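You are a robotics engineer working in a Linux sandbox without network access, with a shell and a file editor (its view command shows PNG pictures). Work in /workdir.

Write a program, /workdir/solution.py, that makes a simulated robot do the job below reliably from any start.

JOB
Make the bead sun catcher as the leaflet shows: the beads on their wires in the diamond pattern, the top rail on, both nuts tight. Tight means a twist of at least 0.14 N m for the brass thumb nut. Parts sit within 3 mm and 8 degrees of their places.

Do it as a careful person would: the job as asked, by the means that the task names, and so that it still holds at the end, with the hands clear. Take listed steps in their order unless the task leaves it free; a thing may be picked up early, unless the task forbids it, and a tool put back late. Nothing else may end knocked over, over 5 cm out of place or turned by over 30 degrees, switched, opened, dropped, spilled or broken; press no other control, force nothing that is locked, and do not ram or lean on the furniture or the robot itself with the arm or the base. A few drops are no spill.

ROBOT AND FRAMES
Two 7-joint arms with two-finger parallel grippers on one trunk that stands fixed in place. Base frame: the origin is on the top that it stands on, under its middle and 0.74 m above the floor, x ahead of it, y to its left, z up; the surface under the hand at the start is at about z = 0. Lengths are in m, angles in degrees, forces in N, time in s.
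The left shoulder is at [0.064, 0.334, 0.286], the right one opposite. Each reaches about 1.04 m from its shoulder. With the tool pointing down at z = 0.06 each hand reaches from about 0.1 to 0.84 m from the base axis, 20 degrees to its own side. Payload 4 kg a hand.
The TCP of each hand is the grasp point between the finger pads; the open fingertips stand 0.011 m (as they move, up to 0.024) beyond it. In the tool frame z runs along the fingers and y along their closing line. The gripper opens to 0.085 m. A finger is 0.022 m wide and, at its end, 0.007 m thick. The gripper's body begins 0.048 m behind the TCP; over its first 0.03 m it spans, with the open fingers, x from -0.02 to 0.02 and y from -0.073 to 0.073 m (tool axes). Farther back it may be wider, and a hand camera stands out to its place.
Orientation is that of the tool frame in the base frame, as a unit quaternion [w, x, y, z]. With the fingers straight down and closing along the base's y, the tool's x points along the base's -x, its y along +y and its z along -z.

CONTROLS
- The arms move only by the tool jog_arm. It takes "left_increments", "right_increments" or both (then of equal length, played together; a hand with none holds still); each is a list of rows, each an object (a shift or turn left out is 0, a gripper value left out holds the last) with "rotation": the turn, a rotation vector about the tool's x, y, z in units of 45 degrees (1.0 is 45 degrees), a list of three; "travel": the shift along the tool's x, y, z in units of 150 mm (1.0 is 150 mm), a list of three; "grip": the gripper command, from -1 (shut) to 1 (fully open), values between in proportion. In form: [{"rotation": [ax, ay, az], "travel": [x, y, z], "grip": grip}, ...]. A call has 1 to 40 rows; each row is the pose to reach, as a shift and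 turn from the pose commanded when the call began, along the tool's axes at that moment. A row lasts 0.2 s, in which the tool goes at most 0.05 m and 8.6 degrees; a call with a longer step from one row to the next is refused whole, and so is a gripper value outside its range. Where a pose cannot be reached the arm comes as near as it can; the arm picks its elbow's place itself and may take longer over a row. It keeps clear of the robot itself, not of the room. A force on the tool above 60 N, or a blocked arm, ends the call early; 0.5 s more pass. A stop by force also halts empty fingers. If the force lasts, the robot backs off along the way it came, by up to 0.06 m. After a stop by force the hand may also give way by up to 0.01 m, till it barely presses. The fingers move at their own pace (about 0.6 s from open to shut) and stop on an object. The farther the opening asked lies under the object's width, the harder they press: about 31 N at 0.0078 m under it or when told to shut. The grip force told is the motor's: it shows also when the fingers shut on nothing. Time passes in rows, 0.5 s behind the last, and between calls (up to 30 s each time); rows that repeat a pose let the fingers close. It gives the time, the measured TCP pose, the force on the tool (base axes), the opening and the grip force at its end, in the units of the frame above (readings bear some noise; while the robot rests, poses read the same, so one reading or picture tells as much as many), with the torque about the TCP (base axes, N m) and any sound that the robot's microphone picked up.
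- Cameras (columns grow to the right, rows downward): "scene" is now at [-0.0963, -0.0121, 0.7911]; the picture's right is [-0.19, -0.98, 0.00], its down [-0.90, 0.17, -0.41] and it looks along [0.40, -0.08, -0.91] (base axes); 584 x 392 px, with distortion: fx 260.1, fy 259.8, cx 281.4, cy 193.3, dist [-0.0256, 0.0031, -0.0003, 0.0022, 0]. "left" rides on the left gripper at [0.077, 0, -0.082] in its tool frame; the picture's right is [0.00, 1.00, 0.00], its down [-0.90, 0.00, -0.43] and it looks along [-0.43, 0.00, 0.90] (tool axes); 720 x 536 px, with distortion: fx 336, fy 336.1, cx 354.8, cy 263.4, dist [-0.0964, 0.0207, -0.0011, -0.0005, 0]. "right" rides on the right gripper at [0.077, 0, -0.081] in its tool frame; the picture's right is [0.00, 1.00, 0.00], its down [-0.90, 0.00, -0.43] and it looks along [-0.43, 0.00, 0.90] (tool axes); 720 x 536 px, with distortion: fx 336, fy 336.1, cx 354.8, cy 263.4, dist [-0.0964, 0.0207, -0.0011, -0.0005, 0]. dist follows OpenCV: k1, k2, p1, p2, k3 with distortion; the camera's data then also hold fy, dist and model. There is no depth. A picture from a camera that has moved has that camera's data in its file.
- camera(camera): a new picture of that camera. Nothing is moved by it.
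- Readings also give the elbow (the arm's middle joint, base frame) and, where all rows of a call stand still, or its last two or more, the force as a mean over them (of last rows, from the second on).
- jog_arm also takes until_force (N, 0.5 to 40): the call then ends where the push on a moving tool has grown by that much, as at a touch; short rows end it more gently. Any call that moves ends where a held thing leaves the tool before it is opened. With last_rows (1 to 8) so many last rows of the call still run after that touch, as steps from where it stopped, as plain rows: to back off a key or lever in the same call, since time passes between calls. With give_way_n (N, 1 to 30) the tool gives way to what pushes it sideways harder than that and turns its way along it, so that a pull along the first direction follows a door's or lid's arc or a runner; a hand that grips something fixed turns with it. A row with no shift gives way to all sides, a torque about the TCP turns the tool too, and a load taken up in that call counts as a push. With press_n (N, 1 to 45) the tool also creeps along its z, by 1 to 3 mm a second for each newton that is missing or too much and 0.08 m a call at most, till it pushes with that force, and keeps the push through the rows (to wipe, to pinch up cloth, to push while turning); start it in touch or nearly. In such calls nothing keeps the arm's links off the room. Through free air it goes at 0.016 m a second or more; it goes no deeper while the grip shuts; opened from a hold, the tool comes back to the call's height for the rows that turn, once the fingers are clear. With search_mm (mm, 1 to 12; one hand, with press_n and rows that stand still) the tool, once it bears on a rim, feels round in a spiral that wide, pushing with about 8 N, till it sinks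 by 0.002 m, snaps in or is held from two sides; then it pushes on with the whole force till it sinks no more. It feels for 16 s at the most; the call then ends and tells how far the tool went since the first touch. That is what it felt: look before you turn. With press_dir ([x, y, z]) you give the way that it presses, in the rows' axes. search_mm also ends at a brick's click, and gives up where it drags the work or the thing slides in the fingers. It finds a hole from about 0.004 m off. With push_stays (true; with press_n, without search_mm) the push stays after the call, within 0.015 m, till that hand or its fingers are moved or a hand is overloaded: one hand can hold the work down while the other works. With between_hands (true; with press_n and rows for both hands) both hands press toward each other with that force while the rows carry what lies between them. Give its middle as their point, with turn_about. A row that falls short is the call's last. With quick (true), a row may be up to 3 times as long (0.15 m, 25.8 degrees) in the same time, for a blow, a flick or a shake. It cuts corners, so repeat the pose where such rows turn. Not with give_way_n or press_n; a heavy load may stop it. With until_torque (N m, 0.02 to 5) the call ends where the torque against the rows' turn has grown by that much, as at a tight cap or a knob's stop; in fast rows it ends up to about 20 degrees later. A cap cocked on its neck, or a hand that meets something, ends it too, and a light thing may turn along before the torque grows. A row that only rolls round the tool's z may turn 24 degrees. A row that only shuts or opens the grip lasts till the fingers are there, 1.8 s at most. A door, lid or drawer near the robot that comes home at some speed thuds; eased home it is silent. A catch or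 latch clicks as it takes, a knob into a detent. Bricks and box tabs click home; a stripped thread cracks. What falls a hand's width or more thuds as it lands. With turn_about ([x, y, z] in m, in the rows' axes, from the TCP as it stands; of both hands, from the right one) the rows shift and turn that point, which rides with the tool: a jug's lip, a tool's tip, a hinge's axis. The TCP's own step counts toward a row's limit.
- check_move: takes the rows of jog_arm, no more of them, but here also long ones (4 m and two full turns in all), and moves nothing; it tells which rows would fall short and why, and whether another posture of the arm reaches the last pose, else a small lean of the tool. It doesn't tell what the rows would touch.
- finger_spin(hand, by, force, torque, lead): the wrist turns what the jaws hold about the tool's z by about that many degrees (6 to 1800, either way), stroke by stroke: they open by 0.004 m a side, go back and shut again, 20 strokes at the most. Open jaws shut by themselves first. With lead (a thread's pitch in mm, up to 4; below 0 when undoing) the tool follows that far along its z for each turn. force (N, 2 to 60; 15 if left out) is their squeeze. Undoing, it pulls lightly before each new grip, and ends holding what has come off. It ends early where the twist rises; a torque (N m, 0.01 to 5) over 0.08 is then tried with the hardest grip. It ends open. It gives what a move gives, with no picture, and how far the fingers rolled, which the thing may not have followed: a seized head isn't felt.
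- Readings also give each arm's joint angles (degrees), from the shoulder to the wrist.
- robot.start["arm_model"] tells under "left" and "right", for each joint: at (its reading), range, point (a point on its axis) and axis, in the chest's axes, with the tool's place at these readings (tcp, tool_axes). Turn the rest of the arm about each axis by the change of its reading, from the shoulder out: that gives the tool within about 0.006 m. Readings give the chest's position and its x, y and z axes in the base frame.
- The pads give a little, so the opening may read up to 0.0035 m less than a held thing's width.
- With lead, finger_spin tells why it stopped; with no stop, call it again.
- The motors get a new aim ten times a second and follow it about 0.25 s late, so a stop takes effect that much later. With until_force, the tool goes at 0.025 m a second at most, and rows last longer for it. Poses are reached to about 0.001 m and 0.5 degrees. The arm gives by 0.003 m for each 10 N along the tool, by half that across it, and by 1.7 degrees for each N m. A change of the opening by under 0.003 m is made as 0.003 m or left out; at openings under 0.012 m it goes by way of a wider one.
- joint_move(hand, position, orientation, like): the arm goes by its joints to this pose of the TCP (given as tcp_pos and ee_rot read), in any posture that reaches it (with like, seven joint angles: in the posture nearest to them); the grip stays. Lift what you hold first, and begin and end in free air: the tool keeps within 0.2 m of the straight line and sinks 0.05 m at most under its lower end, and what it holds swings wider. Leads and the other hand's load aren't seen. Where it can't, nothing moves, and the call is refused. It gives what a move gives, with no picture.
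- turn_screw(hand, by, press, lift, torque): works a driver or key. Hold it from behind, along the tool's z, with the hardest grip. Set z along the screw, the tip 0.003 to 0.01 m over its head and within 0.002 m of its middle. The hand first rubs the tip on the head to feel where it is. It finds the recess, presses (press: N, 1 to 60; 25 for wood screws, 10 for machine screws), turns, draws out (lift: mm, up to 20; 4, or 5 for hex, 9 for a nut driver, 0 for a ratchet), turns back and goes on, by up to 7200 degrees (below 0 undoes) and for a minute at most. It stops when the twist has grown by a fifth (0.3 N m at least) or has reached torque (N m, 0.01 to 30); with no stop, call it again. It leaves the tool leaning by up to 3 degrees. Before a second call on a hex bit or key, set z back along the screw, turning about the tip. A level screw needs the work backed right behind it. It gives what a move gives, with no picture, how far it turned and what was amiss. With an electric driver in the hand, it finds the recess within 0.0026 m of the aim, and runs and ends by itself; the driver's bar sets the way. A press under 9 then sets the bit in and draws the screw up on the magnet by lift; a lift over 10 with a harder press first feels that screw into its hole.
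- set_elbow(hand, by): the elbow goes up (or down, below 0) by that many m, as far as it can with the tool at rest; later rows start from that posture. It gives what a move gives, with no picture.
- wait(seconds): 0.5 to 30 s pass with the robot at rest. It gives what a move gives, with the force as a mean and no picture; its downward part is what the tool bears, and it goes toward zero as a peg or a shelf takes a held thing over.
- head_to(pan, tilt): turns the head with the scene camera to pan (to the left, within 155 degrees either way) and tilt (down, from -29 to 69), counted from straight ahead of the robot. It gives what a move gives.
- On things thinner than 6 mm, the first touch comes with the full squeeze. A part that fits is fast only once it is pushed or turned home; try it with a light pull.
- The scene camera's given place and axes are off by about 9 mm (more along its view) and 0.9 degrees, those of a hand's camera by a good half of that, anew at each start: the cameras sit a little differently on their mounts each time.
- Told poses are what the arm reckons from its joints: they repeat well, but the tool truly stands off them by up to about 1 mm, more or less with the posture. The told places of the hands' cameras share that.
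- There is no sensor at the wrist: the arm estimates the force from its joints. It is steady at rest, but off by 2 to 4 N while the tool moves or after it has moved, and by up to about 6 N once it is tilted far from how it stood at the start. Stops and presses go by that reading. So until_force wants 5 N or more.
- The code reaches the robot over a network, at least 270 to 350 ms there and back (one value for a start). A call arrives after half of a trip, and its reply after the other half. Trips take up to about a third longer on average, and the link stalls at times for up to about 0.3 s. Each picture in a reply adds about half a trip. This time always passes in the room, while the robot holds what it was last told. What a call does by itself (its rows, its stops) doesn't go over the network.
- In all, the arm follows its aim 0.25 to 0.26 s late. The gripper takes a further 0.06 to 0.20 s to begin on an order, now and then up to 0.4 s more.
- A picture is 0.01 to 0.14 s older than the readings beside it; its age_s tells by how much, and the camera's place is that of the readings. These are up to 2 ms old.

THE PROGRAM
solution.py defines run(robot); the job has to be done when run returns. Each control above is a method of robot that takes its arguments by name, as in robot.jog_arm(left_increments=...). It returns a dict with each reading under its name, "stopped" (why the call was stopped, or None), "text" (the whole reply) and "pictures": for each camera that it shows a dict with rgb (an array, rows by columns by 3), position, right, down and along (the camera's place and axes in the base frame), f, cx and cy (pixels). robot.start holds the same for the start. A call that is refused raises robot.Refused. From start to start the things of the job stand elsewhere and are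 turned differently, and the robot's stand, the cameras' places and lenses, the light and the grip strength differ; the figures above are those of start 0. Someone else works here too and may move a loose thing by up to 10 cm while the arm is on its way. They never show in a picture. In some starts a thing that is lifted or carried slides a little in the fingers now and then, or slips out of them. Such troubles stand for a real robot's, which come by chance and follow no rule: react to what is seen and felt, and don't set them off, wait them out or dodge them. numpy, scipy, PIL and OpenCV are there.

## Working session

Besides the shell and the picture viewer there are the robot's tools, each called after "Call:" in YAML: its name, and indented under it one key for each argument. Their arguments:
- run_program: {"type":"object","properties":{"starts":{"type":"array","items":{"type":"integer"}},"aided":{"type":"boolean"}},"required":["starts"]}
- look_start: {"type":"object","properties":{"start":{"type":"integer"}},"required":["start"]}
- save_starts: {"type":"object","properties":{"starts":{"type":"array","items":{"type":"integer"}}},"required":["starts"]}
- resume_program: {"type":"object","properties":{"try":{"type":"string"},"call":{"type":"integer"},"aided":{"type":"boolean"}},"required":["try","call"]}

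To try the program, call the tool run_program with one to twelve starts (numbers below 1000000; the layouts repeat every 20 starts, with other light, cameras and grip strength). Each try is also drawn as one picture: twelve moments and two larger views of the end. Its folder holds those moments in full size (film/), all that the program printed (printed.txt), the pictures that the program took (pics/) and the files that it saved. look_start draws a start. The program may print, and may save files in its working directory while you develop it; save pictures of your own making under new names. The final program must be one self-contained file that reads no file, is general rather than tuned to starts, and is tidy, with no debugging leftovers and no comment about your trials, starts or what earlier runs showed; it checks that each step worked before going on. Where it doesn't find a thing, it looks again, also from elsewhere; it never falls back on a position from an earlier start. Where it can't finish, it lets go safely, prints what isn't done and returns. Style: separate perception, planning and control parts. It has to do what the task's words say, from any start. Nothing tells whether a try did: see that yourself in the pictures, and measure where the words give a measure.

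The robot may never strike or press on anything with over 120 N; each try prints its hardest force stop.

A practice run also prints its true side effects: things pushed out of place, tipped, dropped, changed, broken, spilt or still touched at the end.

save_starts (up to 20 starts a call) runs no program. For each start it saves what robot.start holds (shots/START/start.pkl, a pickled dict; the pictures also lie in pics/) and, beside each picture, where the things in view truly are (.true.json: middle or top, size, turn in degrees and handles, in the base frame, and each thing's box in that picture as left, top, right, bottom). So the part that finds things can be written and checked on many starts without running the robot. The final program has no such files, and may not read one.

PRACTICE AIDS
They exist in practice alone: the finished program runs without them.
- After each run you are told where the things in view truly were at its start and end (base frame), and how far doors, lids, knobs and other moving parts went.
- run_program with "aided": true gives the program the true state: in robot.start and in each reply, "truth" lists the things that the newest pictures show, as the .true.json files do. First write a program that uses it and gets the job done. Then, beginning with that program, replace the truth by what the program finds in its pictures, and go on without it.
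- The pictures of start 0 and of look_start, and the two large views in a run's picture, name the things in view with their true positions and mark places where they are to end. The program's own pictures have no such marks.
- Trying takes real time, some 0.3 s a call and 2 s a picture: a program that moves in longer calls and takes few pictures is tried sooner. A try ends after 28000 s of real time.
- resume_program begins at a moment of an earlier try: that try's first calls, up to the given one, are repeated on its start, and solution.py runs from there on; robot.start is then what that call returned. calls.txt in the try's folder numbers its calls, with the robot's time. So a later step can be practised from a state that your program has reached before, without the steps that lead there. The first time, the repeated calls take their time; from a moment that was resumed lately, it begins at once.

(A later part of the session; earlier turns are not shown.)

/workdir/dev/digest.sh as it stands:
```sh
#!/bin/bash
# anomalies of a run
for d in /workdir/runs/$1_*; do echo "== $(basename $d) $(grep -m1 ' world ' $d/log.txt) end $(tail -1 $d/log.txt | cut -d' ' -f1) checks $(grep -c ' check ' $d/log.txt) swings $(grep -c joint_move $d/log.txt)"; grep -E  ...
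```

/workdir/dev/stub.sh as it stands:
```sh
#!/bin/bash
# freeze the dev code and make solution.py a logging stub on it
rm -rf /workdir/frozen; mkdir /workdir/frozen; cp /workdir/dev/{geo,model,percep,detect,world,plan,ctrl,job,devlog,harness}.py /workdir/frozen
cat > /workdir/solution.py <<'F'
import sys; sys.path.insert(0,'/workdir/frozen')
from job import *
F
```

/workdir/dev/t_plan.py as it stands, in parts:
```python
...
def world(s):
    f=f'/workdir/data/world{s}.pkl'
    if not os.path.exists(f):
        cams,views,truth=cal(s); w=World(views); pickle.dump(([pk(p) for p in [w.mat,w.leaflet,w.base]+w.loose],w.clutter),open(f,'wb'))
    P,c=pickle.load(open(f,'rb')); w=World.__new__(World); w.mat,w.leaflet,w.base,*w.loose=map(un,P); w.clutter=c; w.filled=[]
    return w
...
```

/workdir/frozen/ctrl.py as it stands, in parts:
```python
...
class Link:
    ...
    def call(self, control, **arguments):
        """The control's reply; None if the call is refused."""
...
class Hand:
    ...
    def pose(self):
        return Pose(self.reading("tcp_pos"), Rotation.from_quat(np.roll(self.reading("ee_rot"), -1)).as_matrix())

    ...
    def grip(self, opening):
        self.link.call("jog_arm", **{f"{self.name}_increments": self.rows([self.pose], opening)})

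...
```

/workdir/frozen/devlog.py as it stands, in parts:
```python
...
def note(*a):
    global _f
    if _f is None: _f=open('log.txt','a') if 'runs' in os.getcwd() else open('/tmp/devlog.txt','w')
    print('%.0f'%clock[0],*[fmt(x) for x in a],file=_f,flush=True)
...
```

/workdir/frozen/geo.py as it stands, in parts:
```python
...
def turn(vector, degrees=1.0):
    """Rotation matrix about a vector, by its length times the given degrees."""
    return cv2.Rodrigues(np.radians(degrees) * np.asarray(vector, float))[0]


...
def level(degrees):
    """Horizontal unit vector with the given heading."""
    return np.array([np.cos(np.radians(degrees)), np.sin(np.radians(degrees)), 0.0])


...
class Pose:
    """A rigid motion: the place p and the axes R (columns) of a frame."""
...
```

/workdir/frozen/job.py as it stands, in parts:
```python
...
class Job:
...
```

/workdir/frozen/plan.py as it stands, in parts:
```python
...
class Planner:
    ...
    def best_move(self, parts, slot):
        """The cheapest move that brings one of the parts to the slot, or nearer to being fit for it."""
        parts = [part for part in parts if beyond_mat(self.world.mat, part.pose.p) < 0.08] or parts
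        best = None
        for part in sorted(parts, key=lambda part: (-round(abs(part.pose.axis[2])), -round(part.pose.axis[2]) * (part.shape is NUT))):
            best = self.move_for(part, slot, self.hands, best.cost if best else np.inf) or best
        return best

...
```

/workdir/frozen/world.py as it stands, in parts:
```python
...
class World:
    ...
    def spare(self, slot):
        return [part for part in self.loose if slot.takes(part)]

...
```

Call:
run_program:
  starts: [41,42,43,44,45,46,47,48,49,50,51,52]

```text
start 41: the program ran to its end; ended at 1168 s after 406 calls; force stops 0; side effects: none; picture: runs/021_start41/film.png
truly, at the start (base frame, m): sun catcher base middle [0.443, 0.053, 0.068], turned -83.0 degrees; blue resin bead middle [0.163, 0.03, 0.011], turned 79.0 degrees; white resin bead middle [0.453, 0.246, 0.021], turned 151.0 degrees; red resin bead middle [0.304, -0.036, 0.021], turned -59.0 degrees; white resin bead middle [0.424, 0.329, 0.021], turned -95.0 degrees; blue resin bead middle [0.167, 0.167, 0.011], turned 44.0 degrees; white resin bead middle [0.245, -0.174, 0.021], turned -103.0 degrees; red resin bead middle [0.229, 0.245, 0.021], turned -11.0 degrees; yellow resin bead middle [0.408, -0.119, 0.021], turned -78.0 degrees; red resin bead middle [0.285, 0.177, 0.021], turned -138.0 degrees; white resin bead middle [0.347, -0.091, 0.021], turned -96.0 degrees; blue resin bead middle [0.349, 0.38, 0.011], turned -50.0 degrees; white resin bead middle [0.273, -0.288, 0.011], turned 115.0 degrees; red resin bead middle [0.291, 0.094, 0.021], turned 125.0 degrees; white resin bead middle [0.287, -0.223, 0.021], turned -90.0 degrees; blue resin bead middle [0.168, 0.355, 0.011], turned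 1.0 degrees
truly, at the end (base frame, m): sun catcher base middle [0.443, 0.051, 0.068], turned -84.0 degrees; blue resin bead middle [0.448, -0.006, 0.045], turned 35.0 degrees; white resin bead middle [0.437, 0.11, 0.067], turned 136.0 degrees; red resin bead middle [0.445, 0.022, 0.067], turned -41.0 degrees; white resin bead middle [0.448, -0.006, 0.067], turned -124.0 degrees; blue resin bead middle [0.437, 0.109, 0.045], turned -13.0 degrees; red resin bead middle [0.439, 0.08, 0.067], turned -86.0 degrees; white resin bead middle [0.446, 0.022, 0.045], turned -109.0 degrees; red resin bead middle [0.443, 0.052, 0.045], turned 102.0 degrees; pale top rail middle [0.443, 0.052, 0.108], turned 96.0 degrees; dark side post middle [0.453, -0.046, 0.068], turned -84.0 degrees; dark side post middle [0.433, 0.149, 0.068], turned 82.0 degrees; brass thumb nut middle [0.453, -0.046, 0.122], turned -124.0 degrees; brass thumb nut middle [0.433, 0.149, 0.122], turned -13.0 degrees; orange resin bead middle [0.344, 0.337, 0.021], turned -90.0 degrees; swift knob middle [0.34, 0.617, 0.017], turned -90.0 degrees
The sun catcher is made and both nuts are tight.

start 42: the program ran to its end; ended at 1128 s after 393 calls; force stops 0; side effects: none; picture: runs/021_start42/film.png
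truly, at the start (base frame, m): sun catcher base middle [0.35, -0.043, 0.068], turned -90.0 degrees; blue resin bead middle [0.136, -0.327, 0.011], turned 4.0 degrees; white resin bead middle [0.271, 0.065, 0.021], turned 45.0 degrees; red resin bead middle [0.301, -0.253, 0.021], turned 73.0 degrees; white resin bead middle [0.346, 0.12, 0.021], turned -16.0 degrees; blue resin bead middle [0.287, 0.281, 0.011], turned 174.0 degrees; white resin bead middle [0.144, -0.299, 0.011], turned -169.0 degrees; red resin bead middle [0.483, 0.168, 0.011], turned 91.0 degrees; yellow resin bead middle [0.508, -0.347, 0.011], turned 59.0 degrees; red resin bead middle [0.156, 0.19, 0.012], turned 89.0 degrees; white resin bead middle [0.495, -0.292, 0.011], turned 117.0 degrees; blue resin bead middle [0.395, 0.138, 0.021], turned 70.0 degrees; white resin bead middle [0.197, -0.186, 0.021], turned -118.0 degrees; red resin bead middle [0.488, 0.112, 0.012], turned 113.0 degrees; white resin bead middle [0.334, -0.368, 0.011], turned -131.0 degrees; blue resin bead middle [0.277, 0.013, 0.021], turned 132.0 degrees
truly, at the end (base frame, m): sun catcher base middle [0.349, -0.042, 0.068], turned -91.0 degrees; blue resin bead middle [0.349, 0.015, 0.089], turned -90.0 degrees; white resin bead middle [0.349, -0.014, 0.045], turned 23.0 degrees; red resin bead middle [0.348, -0.042, 0.045], turned 64.0 degrees; white resin bead middle [0.348, -0.071, 0.045], turned -11.0 degrees; white resin bead middle [0.349, -0.014, 0.089], turned 53.0 degrees; red resin bead middle [0.348, -0.071, 0.067], turned 165.0 degrees; yellow resin bead middle [0.348, -0.043, 0.067], turned 111.0 degrees; red resin bead middle [0.349, -0.013, 0.067], turned 25.0 degrees; white resin bead middle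 [0.347, -0.101, 0.067], turned 157.0 degrees; blue resin bead middle [0.346, -0.1, 0.045], turned 63.0 degrees; white resin bead middle [0.35, 0.015, 0.067], turned -95.0 degrees; red resin bead middle [0.348, -0.043, 0.089], turned -59.0 degrees; blue resin bead middle [0.35, 0.016, 0.045], turned 86.0 degrees; pale top rail middle [0.349, -0.042, 0.108], turned -91.0 degrees; dark side post middle [0.351, 0.056, 0.068], turned 20.0 degrees
The sun catcher is made and both nuts are tight.

start 43: the program ran to its end; ended at 1246 s after 460 calls; force stops 0; side effects: none; picture: runs/021_start43/film.png
truly, at the start (base frame, m): sun catcher base middle [0.35, 0.007, 0.068], turned -90.0 degrees; blue resin bead middle [0.225, -0.345, 0.011], turned -88.0 degrees; white resin bead middle [0.243, 0.226, 0.021], turned 85.0 degrees; red resin bead middle [0.36, -0.302, 0.021], turned 124.0 degrees; white resin bead middle [0.326, 0.236, 0.021], turned 134.0 degrees; blue resin bead middle [0.289, 0.189, 0.021], turned 92.0 degrees; white resin bead middle [0.285, -0.086, 0.021], turned -55.0 degrees; red resin bead middle [0.176, 0.248, 0.011], turned -59.0 degrees; yellow resin bead middle [0.414, 0.032, 0.021], turned -63.0 degrees; red resin bead middle [0.462, 0.177, 0.021], turned 100.0 degrees; white resin bead middle [0.449, -0.128, 0.021], turned -19.0 degrees; blue resin bead middle [0.418, 0.21, 0.021], turned -71.0 degrees; white resin bead middle [0.141, -0.265, 0.011], turned -76.0 degrees; red resin bead middle [0.158, 0.158, 0.012], turned 160.0 degrees; white resin bead middle [0.311, -0.284, 0.021], turned 17.0 degrees; blue resin bead middle [0.33, 0.159, 0.021], turned 84.0 degrees
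truly, at the end (base frame, m): sun catcher base middle [0.351, 0.009, 0.068], turned -95.0 degrees; red resin bead middle [0.348, -0.019, 0.067], turned 133.0 degrees; white resin bead middle [0.353, 0.038, 0.089], turned -147.0 degrees; pale top rail middle [0.351, 0.009, 0.108], turned -94.0 degrees; dark side post middle [0.359, 0.106, 0.068], turned -156.0 degrees; dark side post middle [0.342, -0.088, 0.068], turned -4.0 degrees; brass thumb nut middle [0.358, 0.107, 0.122], turned 20.0 degrees; brass thumb nut middle [0.343, -0.088, 0.122], turned -131.0 degrees; swift knob middle [0.34, 0.567, 0.017], turned -90.0 degrees; orange resin bead middle [0.344, 0.287, 0.021], turned -90.0 degrees; brass collar middle [0.34, 0.637, 0.006], turned -90.0 degrees; swift arm middle [0.23, 0.642, 0.008], turned -90.0 degrees; green resin bead middle [0.287, -0.161, 0.021], turned -90.0 degrees
The sun catcher is made and both nuts are tight.

start 44: the program ran to its end; ended at 1222 s after 432 calls; force stops 0; side effects: none; picture: runs/021_start44/film.png
truly, at the start (base frame, m): sun catcher base middle [0.35, 0.007, 0.068], turned -90.0 degrees; blue resin bead middle [0.165, -0.108, 0.011], turned 54.0 degrees; white resin bead middle [0.487, 0.287, 0.012], turned 101.0 degrees; red resin bead middle [0.287, -0.217, 0.021], turned -90.0 degrees; white resin bead middle [0.399, 0.337, 0.012], turned -2.0 degrees; blue resin bead middle [0.169, 0.315, 0.012], turned 92.0 degrees; white resin bead middle [0.144, -0.211, 0.011], turned -149.0 degrees; red resin bead middle [0.483, 0.221, 0.011], turned 93.0 degrees; yellow resin bead middle [0.354, -0.257, 0.021], turned -17.0 degrees; red resin bead middle [0.382, 0.208, 0.021], turned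 10.0 degrees; white resin bead middle [0.512, -0.088, 0.011], turned 84.0 degrees; blue resin bead middle [0.297, 0.178, 0.021], turned 28.0 degrees; white resin bead middle [0.144, -0.276, 0.011], turned -64.0 degrees; red resin bead middle [0.194, 0.266, 0.021], turned 6.0 degrees; white resin bead middle [0.315, -0.316, 0.011], turned 137.0 degrees; blue resin bead middle [0.432, 0.157, 0.021], turned 102.0 degrees
truly, at the end (base frame, m): sun catcher base middle [0.349, 0.006, 0.068], turned -92.0 degrees; red resin bead middle [0.348, -0.022, 0.067], turned -88.0 degrees; white resin bead middle [0.347, -0.052, 0.067], turned -125.0 degrees; red resin bead middle [0.35, 0.035, 0.067], turned 166.0 degrees; yellow resin bead middle [0.349, 0.006, 0.067], turned -2.0 degrees; red resin bead middle [0.35, 0.006, 0.045], turned -26.0 degrees; white resin bead middle [0.348, -0.022, 0.045], turned 135.0 degrees; blue resin bead middle [0.351, 0.064, 0.045], turned 33.0 degrees; white resin bead middle [0.351, 0.064, 0.067], turned -172.0 degrees; white resin bead middle [0.35, 0.035, 0.045], turned 151.0 degrees; blue resin bead middle [0.347, -0.052, 0.045], turned 91.0 degrees; pale top rail middle [0.35, 0.006, 0.108], turned -92.0 degrees; dark side post middle [0.353, 0.104, 0.068], turned 93.0 degrees; dark side post middle [0.346, -0.091, 0.068], turned -7.0 degrees; brass thumb nut middle [0.353, 0.104, 0.122], turned 118.0 degrees; brass thumb nut middle [0.346, -0.091, 0.122], turned -53.0 degrees
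The sun catcher is made and both nuts are tight.

start 45: the program ran to its end; ended at 1127 s after 394 calls; force stops 0; side effects: none; picture: runs/021_start45/film.png
truly, at the start (base frame, m): sun catcher base middle [0.372, -0.089, 0.068], turned 89.0 degrees; white resin bead middle [0.193, 0.048, 0.021], turned -122.0 degrees; red resin bead middle [0.287, -0.317, 0.021], turned -90.0 degrees; white resin bead middle [0.47, 0.231, 0.011], turned -72.0 degrees; blue resin bead middle [0.27, 0.073, 0.021], turned -170.0 degrees; white resin bead middle [0.23, -0.442, 0.011], turned 35.0 degrees; red resin bead middle [0.411, 0.237, 0.012], turned -179.0 degrees; yellow resin bead middle [0.501, -0.066, 0.012], turned -86.0 degrees; red resin bead middle [0.425, 0.094, 0.021], turned -94.0 degrees; white resin bead middle [0.461, -0.225, 0.021], turned 8.0 degrees; blue resin bead middle [0.251, 0.026, 0.021], turned 135.0 degrees; white resin bead middle [0.192, -0.279, 0.021], turned 145.0 degrees; red resin bead middle [0.189, 0.239, 0.012], turned -176.0 degrees; white resin bead middle [0.326, -0.246, 0.021], turned 95.0 degrees; blue resin bead middle [0.387, 0.111, 0.021], turned 97.0 degrees; pale top rail middle [0.174, -0.142, 0.014], turned 114.0 degrees
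truly, at the end (base frame, m): sun catcher base middle [0.37, -0.088, 0.068], turned 88.0 degrees; blue resin bead middle [0.372, -0.03, 0.089], turned 127.0 degrees; white resin bead middle [0.371, -0.06, 0.045], turned -170.0 degrees; red resin bead middle [0.368, -0.117, 0.067], turned -50.0 degrees; white resin bead middle [0.372, -0.031, 0.067], turned -77.0 degrees; blue resin bead middle [0.367, -0.146, 0.045], turned 154.0 degrees; white resin bead middle [0.369, -0.118, 0.089], turned 107.0 degrees; red resin bead middle [0.371, -0.06, 0.067], turned 149.0 degrees; yellow resin bead middle [0.37, -0.089, 0.067], turned -51.0 degrees; red resin bead middle [0.37, -0.088, 0.045], turned -113.0 degrees; white resin bead middle [0.369, -0.117, 0.045], turned 22.0 degrees; blue resin bead middle [0.372, -0.03, 0.045], turned 107.0 degrees; white resin bead middle [0.371, -0.06, 0.089], turned 177.0 degrees; red resin bead middle [0.37, -0.089, 0.089], turned -177.0 degrees; white resin bead middle [0.368, -0.146, 0.067], turned 137.0 degrees; blue resin bead middle [0.368, -0.146, 0.089], turned 98.0 degrees
The sun catcher is made and both nuts are tight.

start 46: the program ran to its end; ended at 1167 s after 411 calls; force stops 0; side effects: none; picture: runs/021_start46/film.png
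truly, at the start (base frame, m): sun catcher base middle [0.35, 0.007, 0.068], turned -90.0 degrees; blue resin bead middle [0.142, -0.203, 0.011], turned -39.0 degrees; white resin bead middle [0.395, 0.264, 0.021], turned -39.0 degrees; red resin bead middle [0.382, -0.349, 0.011], turned 57.0 degrees; white resin bead middle [0.169, 0.197, 0.012], turned 50.0 degrees; blue resin bead middle [0.355, 0.331, 0.011], turned -133.0 degrees; white resin bead middle [0.238, 0.001, 0.021], turned -180.0 degrees; red resin bead middle [0.44, 0.279, 0.021], turned 103.0 degrees; yellow resin bead middle [0.454, -0.186, 0.021], turned 102.0 degrees; red resin bead middle [0.207, 0.144, 0.021], turned 110.0 degrees; white resin bead middle [0.484, -0.264, 0.012], turned 69.0 degrees; blue resin bead middle [0.426, 0.178, 0.021], turned 113.0 degrees; white resin bead middle [0.141, -0.293, 0.011], turned 84.0 degrees; red resin bead middle [0.33, 0.19, 0.021], turned -178.0 degrees; white resin bead middle [0.485, -0.316, 0.011], turned 57.0 degrees; blue resin bead middle [0.228, 0.304, 0.021], turned 110.0 degrees
truly, at the end (base frame, m): sun catcher base middle [0.35, 0.008, 0.068], turned -92.0 degrees; blue resin bead middle [0.347, -0.05, 0.089], turned -43.0 degrees; white resin bead middle [0.348, -0.02, 0.045], turned -60.0 degrees; red resin bead middle [0.348, -0.021, 0.067], turned 86.0 degrees; white resin bead middle [0.348, -0.021, 0.089], turned -54.0 degrees; blue resin bead middle [0.352, 0.065, 0.045], turned -149.0 degrees; white resin bead middle [0.351, 0.036, 0.045], turned -178.0 degrees; red resin bead middle [0.35, 0.007, 0.045], turned 47.0 degrees; yellow resin bead middle [0.35, 0.008, 0.067], turned 114.0 degrees; red resin bead middle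 [0.349, 0.007, 0.089], turned -145.0 degrees; white resin bead middle [0.351, 0.036, 0.089], turned -128.0 degrees; blue resin bead middle [0.347, -0.05, 0.045], turned 99.0 degrees; white resin bead middle [0.352, 0.066, 0.067], turned -22.0 degrees; red resin bead middle [0.351, 0.037, 0.067], turned 175.0 degrees; white resin bead middle [0.347, -0.051, 0.067], turned 75.0 degrees; blue resin bead middle [0.352, 0.065, 0.089], turned 44.0 degrees
The sun catcher is made and both nuts are tight.

start 47: the program ran to its end; ended at 1078 s after 381 calls; force stops 0; side effects: none; picture: runs/021_start47/film.png
truly, at the start (base frame, m): sun catcher base middle [0.35, 0.007, 0.068], turned -90.0 degrees; blue resin bead middle [0.175, -0.288, 0.011], turned 71.0 degrees; white resin bead middle [0.237, 0.123, 0.021], turned 47.0 degrees; red resin bead middle [0.291, -0.326, 0.012], turned -174.0 degrees; white resin bead middle [0.323, 0.244, 0.021], turned 21.0 degrees; blue resin bead middle [0.463, 0.305, 0.021], turned 35.0 degrees; white resin bead middle [0.214, -0.207, 0.021], turned -162.0 degrees; red resin bead middle [0.175, 0.132, 0.011], turned -105.0 degrees; yellow resin bead middle [0.423, 0.052, 0.021], turned -76.0 degrees; red resin bead middle [0.417, 0.275, 0.021], turned -130.0 degrees; white resin bead middle [0.361, -0.234, 0.021], turned 89.0 degrees; blue resin bead middle [0.461, 0.201, 0.021], turned -178.0 degrees; white resin bead middle [0.235, -0.354, 0.011], turned 80.0 degrees; red resin bead middle [0.255, 0.273, 0.021], turned -50.0 degrees; white resin bead middle [0.373, -0.321, 0.011], turned 152.0 degrees; blue resin bead middle [0.178, 0.189, 0.011], turned 163.0 degrees
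truly, at the end (base frame, m): sun catcher base middle [0.348, 0.006, 0.068], turned -90.0 degrees; blue resin bead middle [0.347, -0.052, 0.089], turned 118.0 degrees; white resin bead middle [0.347, 0.035, 0.045], turned 28.0 degrees; red resin bead middle [0.348, 0.006, 0.089], turned 179.0 degrees; white resin bead middle [0.348, -0.023, 0.045], turned 36.0 degrees; blue resin bead middle [0.347, -0.053, 0.045], turned -1.0 degrees; white resin bead middle [0.347, -0.024, 0.089], turned -158.0 degrees; red resin bead middle [0.347, -0.024, 0.067], turned -29.0 degrees; yellow resin bead middle [0.347, 0.006, 0.067], turned -102.0 degrees; red resin bead middle [0.348, 0.006, 0.045], turned 176.0 degrees; white resin bead middle [0.347, 0.063, 0.067], turned 112.0 degrees; blue resin bead middle [0.348, 0.063, 0.045], turned 150.0 degrees; white resin bead middle [0.347, 0.034, 0.089], turned 164.0 degrees; red resin bead middle [0.347, 0.034, 0.067], turned -95.0 degrees; white resin bead middle [0.348, -0.052, 0.067], turned -178.0 degrees; blue resin bead middle [0.348, 0.064, 0.089], turned 118.0 degrees
The sun catcher is made and both nuts are tight.

start 48: the program ran to its end; ended at 1148 s after 397 calls; force stops 0; side effects: none; picture: runs/021_start48/film.png
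truly, at the start (base frame, m): sun catcher base middle [0.35, 0.007, 0.068], turned -90.0 degrees; blue resin bead middle [0.243, -0.116, 0.021], turned 23.0 degrees; white resin bead middle [0.254, 0.163, 0.021], turned -49.0 degrees; red resin bead middle [0.371, -0.298, 0.021], turned -41.0 degrees; white resin bead middle [0.436, 0.359, 0.011], turned -89.0 degrees; blue resin bead middle [0.318, 0.161, 0.021], turned -12.0 degrees; white resin bead middle [0.17, -0.133, 0.011], turned -115.0 degrees; red resin bead middle [0.366, 0.17, 0.021], turned -45.0 degrees; yellow resin bead middle [0.43, -0.177, 0.021], turned -43.0 degrees; red resin bead middle [0.143, 0.222, 0.011], turned -11.0 degrees; white resin bead middle [0.371, -0.187, 0.021], turned 34.0 degrees; blue resin bead middle [0.456, 0.158, 0.021], turned -72.0 degrees; white resin bead middle [0.172, -0.349, 0.011], turned 109.0 degrees; red resin bead middle [0.368, 0.331, 0.011], turned -90.0 degrees; white resin bead middle [0.31, -0.324, 0.012], turned -1.0 degrees; blue resin bead middle [0.294, 0.241, 0.021], turned 174.0 degrees
truly, at the end (base frame, m): sun catcher base middle [0.347, 0.004, 0.068], turned -94.0 degrees; blue resin bead middle [0.343, -0.053, 0.089], turned -9.0 degrees; white resin bead middle [0.348, 0.033, 0.045], turned -41.0 degrees; red resin bead middle [0.345, -0.024, 0.067], turned -28.0 degrees; yellow resin bead middle [0.347, 0.004, 0.067], turned -10.0 degrees; red resin bead middle [0.347, 0.004, 0.089], turned -10.0 degrees; white resin bead middle [0.342, -0.053, 0.067], turned 45.0 degrees; blue resin bead middle [0.343, -0.054, 0.045], turned -92.0 degrees; white resin bead middle [0.345, -0.024, 0.089], turned 35.0 degrees; red resin bead middle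 [0.348, 0.033, 0.067], turned -108.0 degrees; white resin bead middle [0.348, 0.033, 0.089], turned 69.0 degrees; blue resin bead middle [0.35, 0.062, 0.089], turned 165.0 degrees; pale top rail middle [0.346, 0.004, 0.108], turned -94.0 degrees; dark side post middle [0.34, -0.094, 0.068], turned 121.0 degrees; dark side post middle [0.352, 0.101, 0.068], turned -46.0 degrees; brass thumb nut middle [0.34, -0.093, 0.122], turned 167.0 degrees
The sun catcher is made and both nuts are tight.

start 49: the program ran to its end; ended at 1115 s after 400 calls; force stops 0; side effects: none; picture: runs/021_start49/film.png
truly, at the start (base frame, m): sun catcher base middle [0.35, -0.093, 0.068], turned -90.0 degrees; blue resin bead middle [0.25, -0.091, 0.021], turned 138.0 degrees; white resin bead middle [0.201, 0.064, 0.021], turned 154.0 degrees; red resin bead middle [0.438, -0.424, 0.012], turned -179.0 degrees; white resin bead middle [0.413, 0.239, 0.012], turned 1.0 degrees; blue resin bead middle [0.198, 0.257, 0.011], turned -111.0 degrees; white resin bead middle [0.22, -0.4, 0.021], turned 94.0 degrees; red resin bead middle [0.286, 0.201, 0.021], turned 15.0 degrees; yellow resin bead middle [0.441, -0.115, 0.021], turned 83.0 degrees; red resin bead middle [0.269, 0.01, 0.021], turned -142.0 degrees; white resin bead middle [0.436, -0.22, 0.021], turned -19.0 degrees; blue resin bead middle [0.464, 0.122, 0.021], turned -100.0 degrees; white resin bead middle [0.172, -0.295, 0.011], turned 116.0 degrees; red resin bead middle [0.364, 0.121, 0.021], turned -58.0 degrees; white resin bead middle [0.329, -0.366, 0.021], turned -58.0 degrees; blue resin bead middle [0.196, 0.148, 0.021], turned 129.0 degrees
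truly, at the end (base frame, m): sun catcher base middle [0.349, -0.095, 0.068], turned -90.0 degrees; blue resin bead middle [0.349, -0.152, 0.045], turned 102.0 degrees; white resin bead middle [0.349, -0.066, 0.045], turned 130.0 degrees; red resin bead middle [0.348, -0.095, 0.089], turned -109.0 degrees; white resin bead middle [0.349, -0.066, 0.089], turned -177.0 degrees; white resin bead middle [0.349, -0.038, 0.067], turned -176.0 degrees; red resin bead middle [0.349, -0.066, 0.067], turned 2.0 degrees; yellow resin bead middle [0.349, -0.095, 0.067], turned 93.0 degrees; red resin bead middle [0.349, -0.095, 0.045], turned -155.0 degrees; white resin bead middle [0.349, -0.123, 0.045], turned -3.0 degrees; blue resin bead middle [0.349, -0.036, 0.045], turned -95.0 degrees; white resin bead middle [0.349, -0.153, 0.067], turned -50.0 degrees; pale top rail middle [0.348, -0.094, 0.108], turned 90.0 degrees; dark side post middle [0.348, 0.003, 0.068], turned 93.0 degrees; dark side post middle [0.348, -0.193, 0.068], turned -62.0 degrees; brass thumb nut middle [0.349, 0.003, 0.122], turned 76.0 degrees
The sun catcher is made and both nuts are tight.

start 50: the program ran to its end; ended at 1110 s after 386 calls; force stops 0; side effects: none; picture: runs/021_start50/film.png
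truly, at the start (base frame, m): sun catcher base middle [0.35, 0.107, 0.068], turned -90.0 degrees; blue resin bead middle [0.135, 0.044, 0.011], turned 33.0 degrees; red resin bead middle [0.311, -0.106, 0.021], turned -89.0 degrees; white resin bead middle [0.264, 0.233, 0.021], turned -47.0 degrees; blue resin bead middle [0.408, 0.278, 0.021], turned 149.0 degrees; white resin bead middle [0.249, 0.064, 0.021], turned 129.0 degrees; red resin bead middle [0.353, 0.322, 0.021], turned 138.0 degrees; yellow resin bead middle [0.424, -0.077, 0.021], turned -153.0 degrees; red resin bead middle [0.196, 0.172, 0.021], turned -70.0 degrees; white resin bead middle [0.37, -0.191, 0.021], turned -155.0 degrees; blue resin bead middle [0.279, 0.177, 0.021], turned -10.0 degrees; white resin bead middle [0.233, 0.012, 0.021], turned 127.0 degrees; red resin bead middle [0.148, 0.315, 0.011], turned 103.0 degrees; white resin bead middle [0.45, -0.22, 0.012], turned 55.0 degrees; blue resin bead middle [0.468, 0.259, 0.021], turned -9.0 degrees; pale top rail middle [0.138, -0.132, 0.011], turned -112.0 degrees
truly, at the end (base frame, m): sun catcher base middle [0.346, 0.107, 0.068], turned -90.0 degrees; blue resin bead middle [0.346, 0.048, 0.089], turned 85.0 degrees; white resin bead middle [0.347, 0.164, 0.067], turned 106.0 degrees; red resin bead middle [0.346, 0.078, 0.067], turned -85.0 degrees; white resin bead middle [0.346, 0.136, 0.045], turned -63.0 degrees; blue resin bead middle [0.346, 0.164, 0.045], turned 137.0 degrees; white resin bead middle [0.346, 0.077, 0.089], turned 113.0 degrees; red resin bead middle [0.346, 0.106, 0.045], turned 109.0 degrees; yellow resin bead middle [0.347, 0.107, 0.067], turned -139.0 degrees; red resin bead middle [0.346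, 0.136, 0.067], turned 37.0 degrees; white resin bead middle [0.346, 0.049, 0.067], turned -134.0 degrees; blue resin bead middle [0.347, 0.164, 0.089], turned 43.0 degrees; white resin bead middle [0.346, 0.078, 0.045], turned 153.0 degrees; red resin bead middle [0.347, 0.107, 0.089], turned -173.0 degrees; white resin bead middle [0.346, 0.135, 0.089], turned -118.0 degrees; blue resin bead middle [0.345, 0.049, 0.045], turned -33.0 degrees
The sun catcher is made and both nuts are tight.

start 51: the program ran to its end; ended at 1079 s after 360 calls; force stops 0; side effects: none; picture: runs/021_start51/film.png
truly, at the start (base frame, m): sun catcher base middle [0.35, 0.007, 0.068], turned -90.0 degrees; blue resin bead middle [0.165, -0.279, 0.011], turned 16.0 degrees; white resin bead middle [0.246, 0.232, 0.021], turned 173.0 degrees; red resin bead middle [0.332, -0.316, 0.011], turned 98.0 degrees; white resin bead middle [0.405, 0.235, 0.021], turned 67.0 degrees; blue resin bead middle [0.283, 0.092, 0.021], turned -98.0 degrees; white resin bead middle [0.156, -0.173, 0.011], turned -131.0 degrees; red resin bead middle [0.484, 0.181, 0.011], turned -178.0 degrees; yellow resin bead middle [0.339, -0.253, 0.021], turned 170.0 degrees; red resin bead middle [0.196, 0.09, 0.021], turned 42.0 degrees; white resin bead middle [0.458, -0.062, 0.021], turned -11.0 degrees; blue resin bead middle [0.287, 0.197, 0.021], turned -78.0 degrees; white resin bead middle [0.237, -0.16, 0.021], turned 160.0 degrees; red resin bead middle [0.339, 0.184, 0.021], turned -123.0 degrees; white resin bead middle [0.39, -0.349, 0.011], turned -118.0 degrees; blue resin bead middle [0.447, 0.308, 0.021], turned 74.0 degrees
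truly, at the end (base frame, m): sun catcher base middle [0.356, 0.007, 0.068], turned -89.0 degrees; red resin bead middle [0.356, 0.036, 0.067], turned 84.0 degrees; white resin bead middle [0.356, -0.022, 0.045], turned 44.0 degrees; yellow resin bead middle [0.356, 0.006, 0.067], turned -176.0 degrees; red resin bead middle [0.356, -0.022, 0.067], turned -13.0 degrees; white resin bead middle [0.355, 0.036, 0.045], turned -44.0 degrees; blue resin bead middle [0.355, 0.064, 0.045], turned -85.0 degrees; white resin bead middle [0.355, 0.064, 0.067], turned 154.0 degrees; red resin bead middle [0.355, 0.007, 0.045], turned -149.0 degrees; white resin bead middle [0.357, -0.051, 0.067], turned -83.0 degrees; blue resin bead middle [0.357, -0.051, 0.045], turned 41.0 degrees; pale top rail middle [0.356, 0.006, 0.108], turned -89.0 degrees; dark side post middle [0.355, 0.104, 0.068], turned 96.0 degrees; dark side post middle [0.356, -0.091, 0.068], turned 30.0 degrees; brass thumb nut middle [0.355, 0.105, 0.122], turned 78.0 degrees; brass thumb nut middle [0.357, -0.091, 0.122], turned 134.0 degrees
The sun catcher is made and both nuts are tight.

start 52: the program ran to its end; ended at 1149 s after 412 calls; force stops 0; side effects: none; picture: runs/021_start52/film.png
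truly, at the start (base frame, m): sun catcher base middle [0.35, 0.057, 0.068], turned -90.0 degrees; blue resin bead middle [0.214, -0.266, 0.011], turned 89.0 degrees; white resin bead middle [0.287, 0.18, 0.021], turned 18.0 degrees; red resin bead middle [0.356, -0.294, 0.011], turned 43.0 degrees; white resin bead middle [0.476, 0.381, 0.011], turned -15.0 degrees; blue resin bead middle [0.484, 0.323, 0.011], turned -56.0 degrees; white resin bead middle [0.165, -0.299, 0.011], turned 109.0 degrees; red resin bead middle [0.287, 0.268, 0.021], turned -85.0 degrees; yellow resin bead middle [0.347, -0.162, 0.021], turned -143.0 degrees; red resin bead middle [0.219, 0.189, 0.021], turned -166.0 degrees; white resin bead middle [0.429, -0.126, 0.021], turned -151.0 degrees; blue resin bead middle [0.274, 0.227, 0.021], turned 175.0 degrees; white resin bead middle [0.217, -0.099, 0.021], turned -4.0 degrees; red resin bead middle [0.202, 0.268, 0.021], turned -25.0 degrees; white resin bead middle [0.291, -0.242, 0.021], turned -78.0 degrees; blue resin bead middle [0.514, 0.212, 0.011], turned -99.0 degrees
truly, at the end (base frame, m): sun catcher base middle [0.351, 0.06, 0.068], turned -91.0 degrees; blue resin bead middle [0.352, 0.117, 0.089], turned -69.0 degrees; white resin bead middle [0.35, 0.002, 0.067], turned 58.0 degrees; red resin bead middle [0.349, 0.031, 0.067], turned 53.0 degrees; white resin bead middle [0.352, 0.089, 0.045], turned -21.0 degrees; blue resin bead middle [0.349, 0.002, 0.089], turned -102.0 degrees; white resin bead middle [0.351, 0.089, 0.089], turned -19.0 degrees; red resin bead middle [0.351, 0.059, 0.045], turned -101.0 degrees; yellow resin bead middle [0.351, 0.059, 0.067], turned -139.0 degrees; red resin bead middle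 [0.351, 0.088, 0.067], turned -72.0 degrees; white resin bead middle [0.35, 0.032, 0.045], turned -159.0 degrees; blue resin bead middle [0.352, 0.117, 0.045], turned 145.0 degrees; white resin bead middle [0.352, 0.118, 0.067], turned 26.0 degrees; red resin bead middle [0.351, 0.059, 0.089], turned -70.0 degrees; white resin bead middle [0.35, 0.03, 0.089], turned -64.0 degrees; blue resin bead middle [0.349, 0.001, 0.045], turned -63.0 degrees
The sun catcher is made and both nuts are tight.
```

```bash
cd /workdir; dev/digest.sh 021 130 | head -90
```

```text
== 021_start41 34 world [0.4429 0.0528 0.0343] 0.5965 (17 2 2 1) end 1168 checks 4 swings 3
112 PICK FAILED 0.0009
113 new white bead [0.2717 -0.0667 0.0210] [0.0000 -0.0000 1.0000] 0.7940
== 021_start42 34 world [0.3497 -0.0428 0.0343] 0.4741 (17 2 2 1) end 1128 checks 8 swings 4
== 021_start43 33 world [0.3497 0.0076 0.0342] 0.5357 (17 2 2 1) end 1246 checks 2 swings 5
424 REVISE failed
489 PICK FAILED 0.0005
490 new white bead [0.1817 -0.3416 0.0110] [0.0000 -0.0000 1.0000] 0.6701
617   #321 jog_arm l 5  [0.2413 0.0082 0.1098]  F (2 -2 1) op 0.0000 32 : the held thing left the tool
617 LOST [0.2413 0.0082 0.1098]
620 new rail [0.2392 0.0092 0.0240] [-0.0052 0.0128 0.9999] 0.7656
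961 survey (2 0 1 0)
== 021_start44 33 world [0.3499 0.0071 0.0342] 0.5497 (17 2 2 1) end 1222 checks 16 swings 5
202 PICK FAILED 0.0006
203 new blue bead [0.0975 -0.0708 0.0110] [-0.0000 -0.0000 1.0000] 0.5477
552 REPLAN [-120.0 25.3 0.0000] False
600   #300 jog_arm l 8 {'until_force': 6} [0.3516 0.0528 0.1026]  F (-2 -3 2) op 0.0238 32 : touch
== 021_start45 42 world [0.3719 -0.0891 0.0343] 0.4661 (17 2 2 1) end 1127 checks 0 swings 2
395 new blue bead [0.3362 0.0574 0.0210] [0.0000 -0.0000 1.0000] 0.5209
== 021_start46 35 world [0.3497 0.0073 0.0344] 0.4240 (17 2 2 1) end 1167 checks 6 swings 3
480 REVISE failed
535   #263 jog_arm l 8 {'until_force': 6} [0.3489 0.0571 0.1047]  F (-2 0 1) op 0.0231 43 : touch
626 DRAG rail [0.1704 -0.0201 0.0060] left [-30.0 0.0000 0.0000] [-0.0192 0.0161 0.0000]
639   #320 jog_arm l 11 {'until_force': 5} [0.1697 -0.0203 0.0357]  F (0 0 2) op 0.0000 31 : touch
== 021_start47 33 world [0.3495 0.0070 0.0340] 0.5102 (17 2 2 1) end 1078 checks 0 swings 2
431   #222 jog_arm r 8 {'until_force': 6} [0.3466 0.0188 0.1278]  F (1 2 0) op 0.0235 41 : touch
438   #227 jog_arm r 8 {'until_force': 6} [0.3467 0.0196 0.1300]  F (0 1 1) op 0.0235 41 : touch
== 021_start48 34 world [0.3497 0.0074 0.0339] 0.5339 (17 2 2 1) end 1147 checks 6 swings 3
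667   #337 jog_arm r 7 {'until_force': 6} [0.3494 -0.0913 0.1485]  F (1 2 2) op 0.0215 29 : touch
== 021_start49 43 world [0.3499 -0.0933 0.0342] 0.5267 (17 2 2 1) end 1114 checks 9 swings 3
237   #112 jog_arm r 9 {'until_force': 6} [0.3506 -0.1512 0.1093]  F (1 0 0) op 0.0231 39 : touch
386   #196 jog_arm l 8 {'until_force': 6} [0.3523 -0.1555 0.1370]  F (-1 0 -1) op 0.0235 39 : touch
394   #202 jog_arm l 8 {'until_force': 6} [0.3519 -0.1550 0.1362]  F (-3 0 0) op 0.0235 39 : touch
== 021_start50 34 world [0.3499 0.1071 0.0343] 0.5329 (17 2 2 1) end 1110 checks 4 swings 3
565   #290 jog_arm l 11 {'until_force': 6} [0.3512 0.0056 0.1958]  F (0 1 0) op 0.0220 38 : touch
== 021_start51 34 world [0.3504 0.0061 0.0341] 0.4630 (17 2 2 1) end 1079 checks 0 swings 2
243   #112 jog_arm r 9 {'until_force': 6} [0.3502 -0.0517 0.0843]  F (1 1 2) op 0.0232 28 : touch
620   #318 jog_arm r 7 {'until_force': 6} [0.3508 -0.0933 0.1484]  F (2 -3 -1) op 0.0217 28 : touch
== 021_start52 35 world [0.3496 0.0573 0.0342] 0.5883 (17 2 2 1) end 1149 checks 2 swings 2
468   #240 jog_arm r 19  [0.2770 -0.0913 0.1652]  F (-2 -2 -1) op 0.0000 25 : the held thing left the tool
468 LOST [0.2770 -0.0913 0.1652]
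472 new white bead [0.4403 -0.0801 0.0220] [-0.4375 0.8991 0.0122] 0.5643
589 REPLAN [-90.0 26.4 0.0000] False
629   #326 jog_arm l 11 {'until_force': 6} [0.3501 0.1450 0.1966]  F (-1 0 1) op 0.0216 32 : touch
635   #331 jog_arm l 11 {'until_force': 6} [0.3494 0.1448 0.1966]  F (-2 1 0) op 0.0216 32 : touch
646   #338 jog_arm l 11 {'until_force': 6} [0.3499 0.1445 0.1584]  F (0 1 -1) op 0.0216 32 : touch
```

```bash
cd /workdir; f(){ awk -v a=$2 -v b=$3 '$1>=a && $1<=b' runs/021_start$1/log.txt | grep -vE " camera | check " | sed -E 's/stopped in row [0-9]+ \((left|right) hand\)//; s/; the commanded.*//; s/J \([^)]*\)//; s/the force on the tool changed by as much as was asked/touch/' | cut -c1-150; }; f 52 605 660; echo; f 49 378 410
```

```text
606   #313 jog_arm l 7  [0.4153 0.2693 0.1215]  F (-1 1 1) op 0.0345 0  
606 sharpen spacer [0.4149 0.2201 0.0230] spacer [0.4152 0.2200 0.0229] [0.0106 0.9977 0.0674] 0.4809 (1.7 1.0)
606 MOVE spacer 2 left [0.4152 0.2200 0.0230] [-90.5 60.0 0.0000] [-104.9 -26.1 0.0000] True 2.6
611   #316 jog_arm l 11  [0.4157 0.2867 0.0900]  F (0 -1 1) op 0.0345 0  
611 sharpen spacer [0.4152 0.2200 0.0230] spacer [0.4157 0.2204 0.0230] [0.0074 0.9989 0.0471] 0.4595 (1.7 1.0)
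613   #318 jog_arm l 2  [0.4161 0.2721 0.0710]  F (-2 0 0) op 0.0345 0  
616   #319 jog_arm l 2 {'until_force': 8} [0.4161 0.2543 0.0353]  F (0 0 2) op 0.0345 0  
617   #320 jog_arm l 1  [0.4161 0.2544 0.0355]  F (0 0 2) op 0.0216 32  
619   #321 jog_arm l 5  [0.4166 0.2828 0.0931]  F (-1 0 0) op 0.0216 33  
624   #323 jog_arm l 19  [0.3497 0.1430 0.2108]  F (0 0 0) op 0.0216 32  
624 held ([0.4081 0.0086 3.2] 3.3 0.4974)
624 base [0.5592 0.3858 0.1456] -0.0107 0.6495 0.7245 0.3517 True
627   #325 jog_arm l 2  [0.3493 0.1448 0.2019]  F (0 0 -1) op 0.0216 32  
629   #326 jog_arm l 11 {'until_force': 6} [0.3501 0.1450 0.1966]  F (-1 0 1) op 0.0216 32 : touch
629 lowered 0.0019 0.0891
630   #327 jog_arm l 2  [0.3496 0.1452 0.2104]  F (-1 1 -2) op 0.0216 31  
631   #328 jog_arm l 2  [0.3498 0.1435 0.2093]  F (-1 1 0) op 0.0216 32  
631 held ([0.1121 0.0011 -0.0664] 0.3387 0.5050)
631 base [0.0569 -0.0529 -0.0703] -0.0127 0.6485 0.7235 0.3542 True
633   #330 jog_arm l 2  [0.3496 0.1452 0.2025]  F (-1 0 -2) op 0.0216 32  
635   #331 jog_arm l 11 {'until_force': 6} [0.3494 0.1448 0.1966]  F (-2 1 0) op 0.0216 32 : touch
635 lowered 0.0018 0.0892
636   #332 jog_arm l 2  [0.3492 0.1447 0.2101]  F (-1 0 -2) op 0.0216 32  
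638   #333 jog_arm l 2  [0.3498 0.1433 0.2098]  F (-2 -1 -1) op 0.0216 32  
638 held ([-0.4581 0.0153 0.4063] 1.2 0.5048)
638 base [-0.1114 -0.0427 -0.0069] 0.0790 0.6219 0.6969 0.3401 True
640   #335 jog_arm l 2  [0.3483 0.1456 0.2019]  F (-1 1 0) op 0.0216 32  
641   #336 jog_arm l 2  [0.3502 0.1454 0.2033]  F (0 0 -1) op 0.0216 32  
642   #337 jog_arm l 2  [0.3500 0.1455 0.2018]  F (0 1 -1) op 0.0216 32  
646   #338 jog_arm l 11 {'until_force': 6} [0.3499 0.1445 0.1584]  F (0 1 -1) op 0.0216 32 : touch
646 lowered 0.0400 0.0510
647   #339 jog_arm l 1  [0.3499 0.1445 0.1583]  F (0 1 -1) op 0.0303 0  
649   #340 jog_arm l 4  [0.3492 0.1447 0.2106]  F (-1 0 -1) op 0.0303 0  
652   #342 jog_arm l 8  [0.3495 0.0977 0.1610]  F (0 -2 0) op 0.0303 0  
652 base [-0.3215 -0.2684 -0.0692] 0.0559 0.7339 0.8298 0.4746 True
652 seat spacer 2 [-0.0398 0.2736 0.0630] 0.4690 (0.0000 0.0000)
652 MOVE top rail left [0.2107 0.0391 0.0205] [-66.0 3.0 -2.0] [-89.8 0.0000 0.0000] True 0.4324
657   #345 jog_arm l 12  [0.2112 0.0423 0.1059]  F (-1 1 0) op 0.0423 0  
657 rail guesses (0.7353 0.7753 0.8677 0.6313 0.5395)
657 sharpen rail [0.2107 0.0391 0.0205] rail [0.2108 0.0400 0.0207] [0.0036 0.0591 0.9982] 0.8677 (2.0 1.0)
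659   #347 jog_arm l 2  [0.2104 0.0432 0.0814]  F (0 0 0) op 0.0423 0  

378   #191 jog_arm l 5  [0.1988 0.1408 0.1026]  F (-1 -1 -2) op 0.0235 39  
382   #193 jog_arm l 14  [0.3515 -0.1547 0.1573]  F (1 -1 -1) op 0.0235 39  
382 held ([-1.3 -0.0111 0.9395] 1.1 0.5094)
382 base [0.4300 0.5656 -0.0679] -0.0936 0.6185 0.7119 0.2719 True
384   #195 jog_arm l 2  [0.3520 -0.1557 0.1458]  F (0 -1 1) op 0.0235 39  
386   #196 jog_arm l 8 {'until_force': 6} [0.3523 -0.1555 0.1370]  F (-1 0 -1) op 0.0235 39 : touch
386 lowered 0.0048 0.0292
388   #197 jog_arm l 2  [0.3526 -0.1564 0.1563]  F (0 0 0) op 0.0235 39  
389   #198 jog_arm l 2  [0.3516 -0.1550 0.1563]  F (-1 -1 0) op 0.0235 39  
389 held ([0.0142 -0.0061 -0.0055] 0.1654 0.5323)
389 base [-0.3269 0.1148 0.1433] 0.0812 0.6015 0.6939 0.2534 True
391   #200 jog_arm l 2  [0.3516 -0.1551 0.1452]  F (-1 -1 -1) op 0.0235 39  
392   #201 jog_arm l 2  [0.3524 -0.1562 0.1457]  F (-1 -1 0) op 0.0235 39  
394   #202 jog_arm l 8 {'until_force': 6} [0.3519 -0.1550 0.1362]  F (-3 0 0) op 0.0235 39 : touch
394 lowered 0.0057 0.0283
396   #203 jog_arm l 2  [0.3517 -0.1552 0.1565]  F (-1 -1 0) op 0.0235 39  
397   #204 jog_arm l 2  [0.3519 -0.1552 0.1566]  F (-1 0 0) op 0.0235 39  
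397 held ([0.1475 0.0090 -0.1503] 0.0687 0.5095)
397 base [0.2258 -0.5388 -0.0767] 0.1378 0.6077 0.6999 0.2765 True
399   #206 jog_arm l 2  [0.3513 -0.1550 0.1453]  F (0 0 1) op 0.0235 39  
400   #207 jog_arm l 2  [0.3512 -0.1551 0.1456]  F (0 -1 1) op 0.0235 38  
403   #208 jog_arm l 8 {'until_force': 6} [0.3518 -0.1551 0.1077]  F (-1 -2 0) op 0.0235 39  
403 lowered 0.0340 -0.0000
404   #209 jog_arm l 1  [0.3519 -0.1551 0.1079]  F (-1 -2 0) op 0.0320 0  
406   #210 jog_arm l 3  [0.3523 -0.1549 0.1559]  F (-1 0 0) op 0.0320 0  
406 base [0.1774 -0.1502 -0.0785] -0.1325 0.5970 0.6567 0.3264 True
406 seat blue bead of row 3, wire 1 [0.0526 0.2703 -1.5] 0.4507 (1.9 1.0)
406 MOVE white bead of row 3, wire 2 right [0.1719 -0.2956 0.0110] [180.0 30.0 0.0000] [105.0 30.0 -0.0000] True 2.1
```

```bash
cd /workdir; for d in runs/01[5-9]_* runs/021_*; do [ -f $d/log.txt ] && grep -B4 -A5 " LOST" $d/log.txt | grep -E "jog_arm|LOST|new|MOVE" | sed -E 's/stopped in row ([0-9]+) \((left|right) hand\)/row \1/; s/; the commanded.*//; s/J \([^)]*\)//; s/F \([^)]*\)//' | cut -c1-130 | sed "s/^/$(basename $d | cut -c5-) /"; done | head -40
```

```text
start21 557   #290 jog_arm l 2  [0.1571 -0.1216 0.0670]   op 0.0376 0  
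start21 560   #291 jog_arm l 2 {'until_force': 8} [0.1578 -0.1199 0.0258]   op 0.0376 0  
start21 561   #292 jog_arm l 1  [0.1579 -0.1202 0.0258]   op 0.0279 29  
start21 563   #293 jog_arm l 5  [0.1572 -0.1205 0.0920]   op 0.0000 24 row 5: the held thing left the tool
start21 563 LOST [0.1572 -0.1205 0.0920]
start21 566   #295 jog_arm l 10  [0.2499 -0.1204 0.1896]   op 0.0497 0  
start21 566 new rail [0.1607 -0.1204 0.0060] [0.0000 -0.0000 1.0000] 0.8112
start21 566 MOVE top rail left [0.1607 -0.1204 0.0060] [-94.2 -0.0000 -0.0000] [-83.5 0.0000 0.0000] True 1.7
start21 571   #298 jog_arm l 10  [0.1595 -0.1344 0.0915]   op 0.0368 0  
start21 844   #342 jog_arm r 2  [0.5008 -0.1836 0.0683]   op 0.0360 0  
start21 846   #343 jog_arm r 2 {'until_force': 8} [0.4951 -0.1826 0.0283]   op 0.0360 0  
start21 848   #344 jog_arm r 1  [0.4951 -0.1827 0.0281]   op 0.0216 29  
start21 850   #345 jog_arm r 5  [0.5052 -0.1839 0.0931]   op 0.0000 23 row 5: the held thing left the tool
start21 850 LOST [0.5052 -0.1839 0.0931]
start21 855   #347 jog_arm r 20  [0.4199 -0.1840 0.1896]   op 0.0504 0  
start21 859   #350 jog_arm r 7  [0.4199 -0.2193 0.3008]   op 0.0504 0  
start21 865   #353 jog_arm l 10  [0.4200 0.2194 0.3003]   op 0.0324 0  
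start43 611   #318 jog_arm l 2  [0.2406 0.0075 0.0842]   op 0.0425 0  
start43 614   #319 jog_arm l 2 {'until_force': 8} [0.2401 0.0074 0.0440]   op 0.0425 0  
start43 615   #320 jog_arm l 1  [0.2403 0.0073 0.0441]   op 0.0279 40  
start43 617   #321 jog_arm l 5  [0.2413 0.0082 0.1098]   op 0.0000 32 row 5: the held thing left the tool
start43 617 LOST [0.2413 0.0082 0.1098]
start43 620   #323 jog_arm l 7  [0.2501 0.0084 0.1900]   op 0.0495 0  
start43 620 new rail [0.2392 0.0092 0.0240] [-0.0052 0.0128 0.9999] 0.7656
start43 620 MOVE top rail left [0.2392 0.0092 0.0240] [-89.8 0.7356 0.2933] [-89.9 0.0000 0.0000] True 0.1902
start43 624   #326 jog_arm l 7  [0.2386 0.0104 0.1096]   op 0.0416 0  
start52 465   #236 jog_arm r 5  [0.1906 -0.2902 0.0907]   op 0.0237 32  
start52 468   #240 jog_arm r 19  [0.2770 -0.0913 0.1652]   op 0.0000 25 row 11: the held thing left the tool
start52 468 LOST [0.2770 -0.0913 0.1652]
start52 472   #242 jog_arm r 14  [0.2773 -0.0912 0.1903]   op 0.0495 0  
start52 472 new white bead [0.4403 -0.0801 0.0220] [-0.4375 0.8991 0.0122] 0.5643
start52 472 MOVE white bead of row 3, wire 4 right [0.4403 -0.0801 0.0220] [115.9 60.0 -0.0000] [105.1 -30.7 0.0000] True 3.2
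start52 478   #245 jog_arm r 16  [0.4611 -0.1227 0.0901]   op 0.0375 0  
```

```bash
cd /workdir; cat > dev/faults.py <<'E'
# dev only: drops parts on purpose and corrupts the belief of the base, to exercise the recoveries
import random, os, re
import job as J
from job import *
P={BEAD:0.2,SPACER:0.5,RAIL:0.6,NUT:0.5}; LEFT={BEAD:3,SPACER:2,RAIL:1,NUT:2}
rng=random.Random(os.getcwd())
carry0=Job.carry
def carry(self,move,hover):
    hand,shape=move.hand,move.part.shape
    if LEFT[shape] and rng.random()<P[shape]:
        LEFT[shape]-=1
        def follow(poses,opening=None,**g):
            del hand.follow
            k=rng.randint(0,min(12,max(len(poses)-5,0)))
            note('INJECT drop',move.part.name,'row',k,'of',len(poses),poses[k].p)
            rows=hand.rows(poses[:k])+hand.rows(poses[k:k+3],hand.opening+0.012)
            self.link.call('jog_arm',**{hand.name+'_increments':rows})
            hand.grip(SHUT)
            return False
        hand.follow=follow
    r=carry0(self,move,hover)
    hand.__dict__.pop('follow',None)
    return r
Job.carry=carry
def base_faults(p=0.08,most=2):
    out0=Job.carry_out; left=[most]
    def carry_out(self,move,slot):
        if left[0] and rng.random()<p:
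            left[0]-=1; b=self.world.base
            d=rng.uniform(0.03,0.1)*level(rng.uniform(0,360)); a=rng.uniform(-20,20)
            note('INJECT base',d,a,'true',b.pose.p)
            b.pose=Pose(b.pose.p+d,turn(UP,a)@b.pose.R)
            move=self.planner.best_move(self.world.spare(slot),slot)
            if not move: return
        return out0(self,move,slot)
    Job.carry_out=carry_out
E
dev/stub.sh; cp dev/faults.py frozen/; printf "import faults\n" >> solution.py; cat solution.py; python -c "import solution"
```

```text
import sys; sys.path.insert(0,'/workdir/frozen')
from job import *
import faults
```

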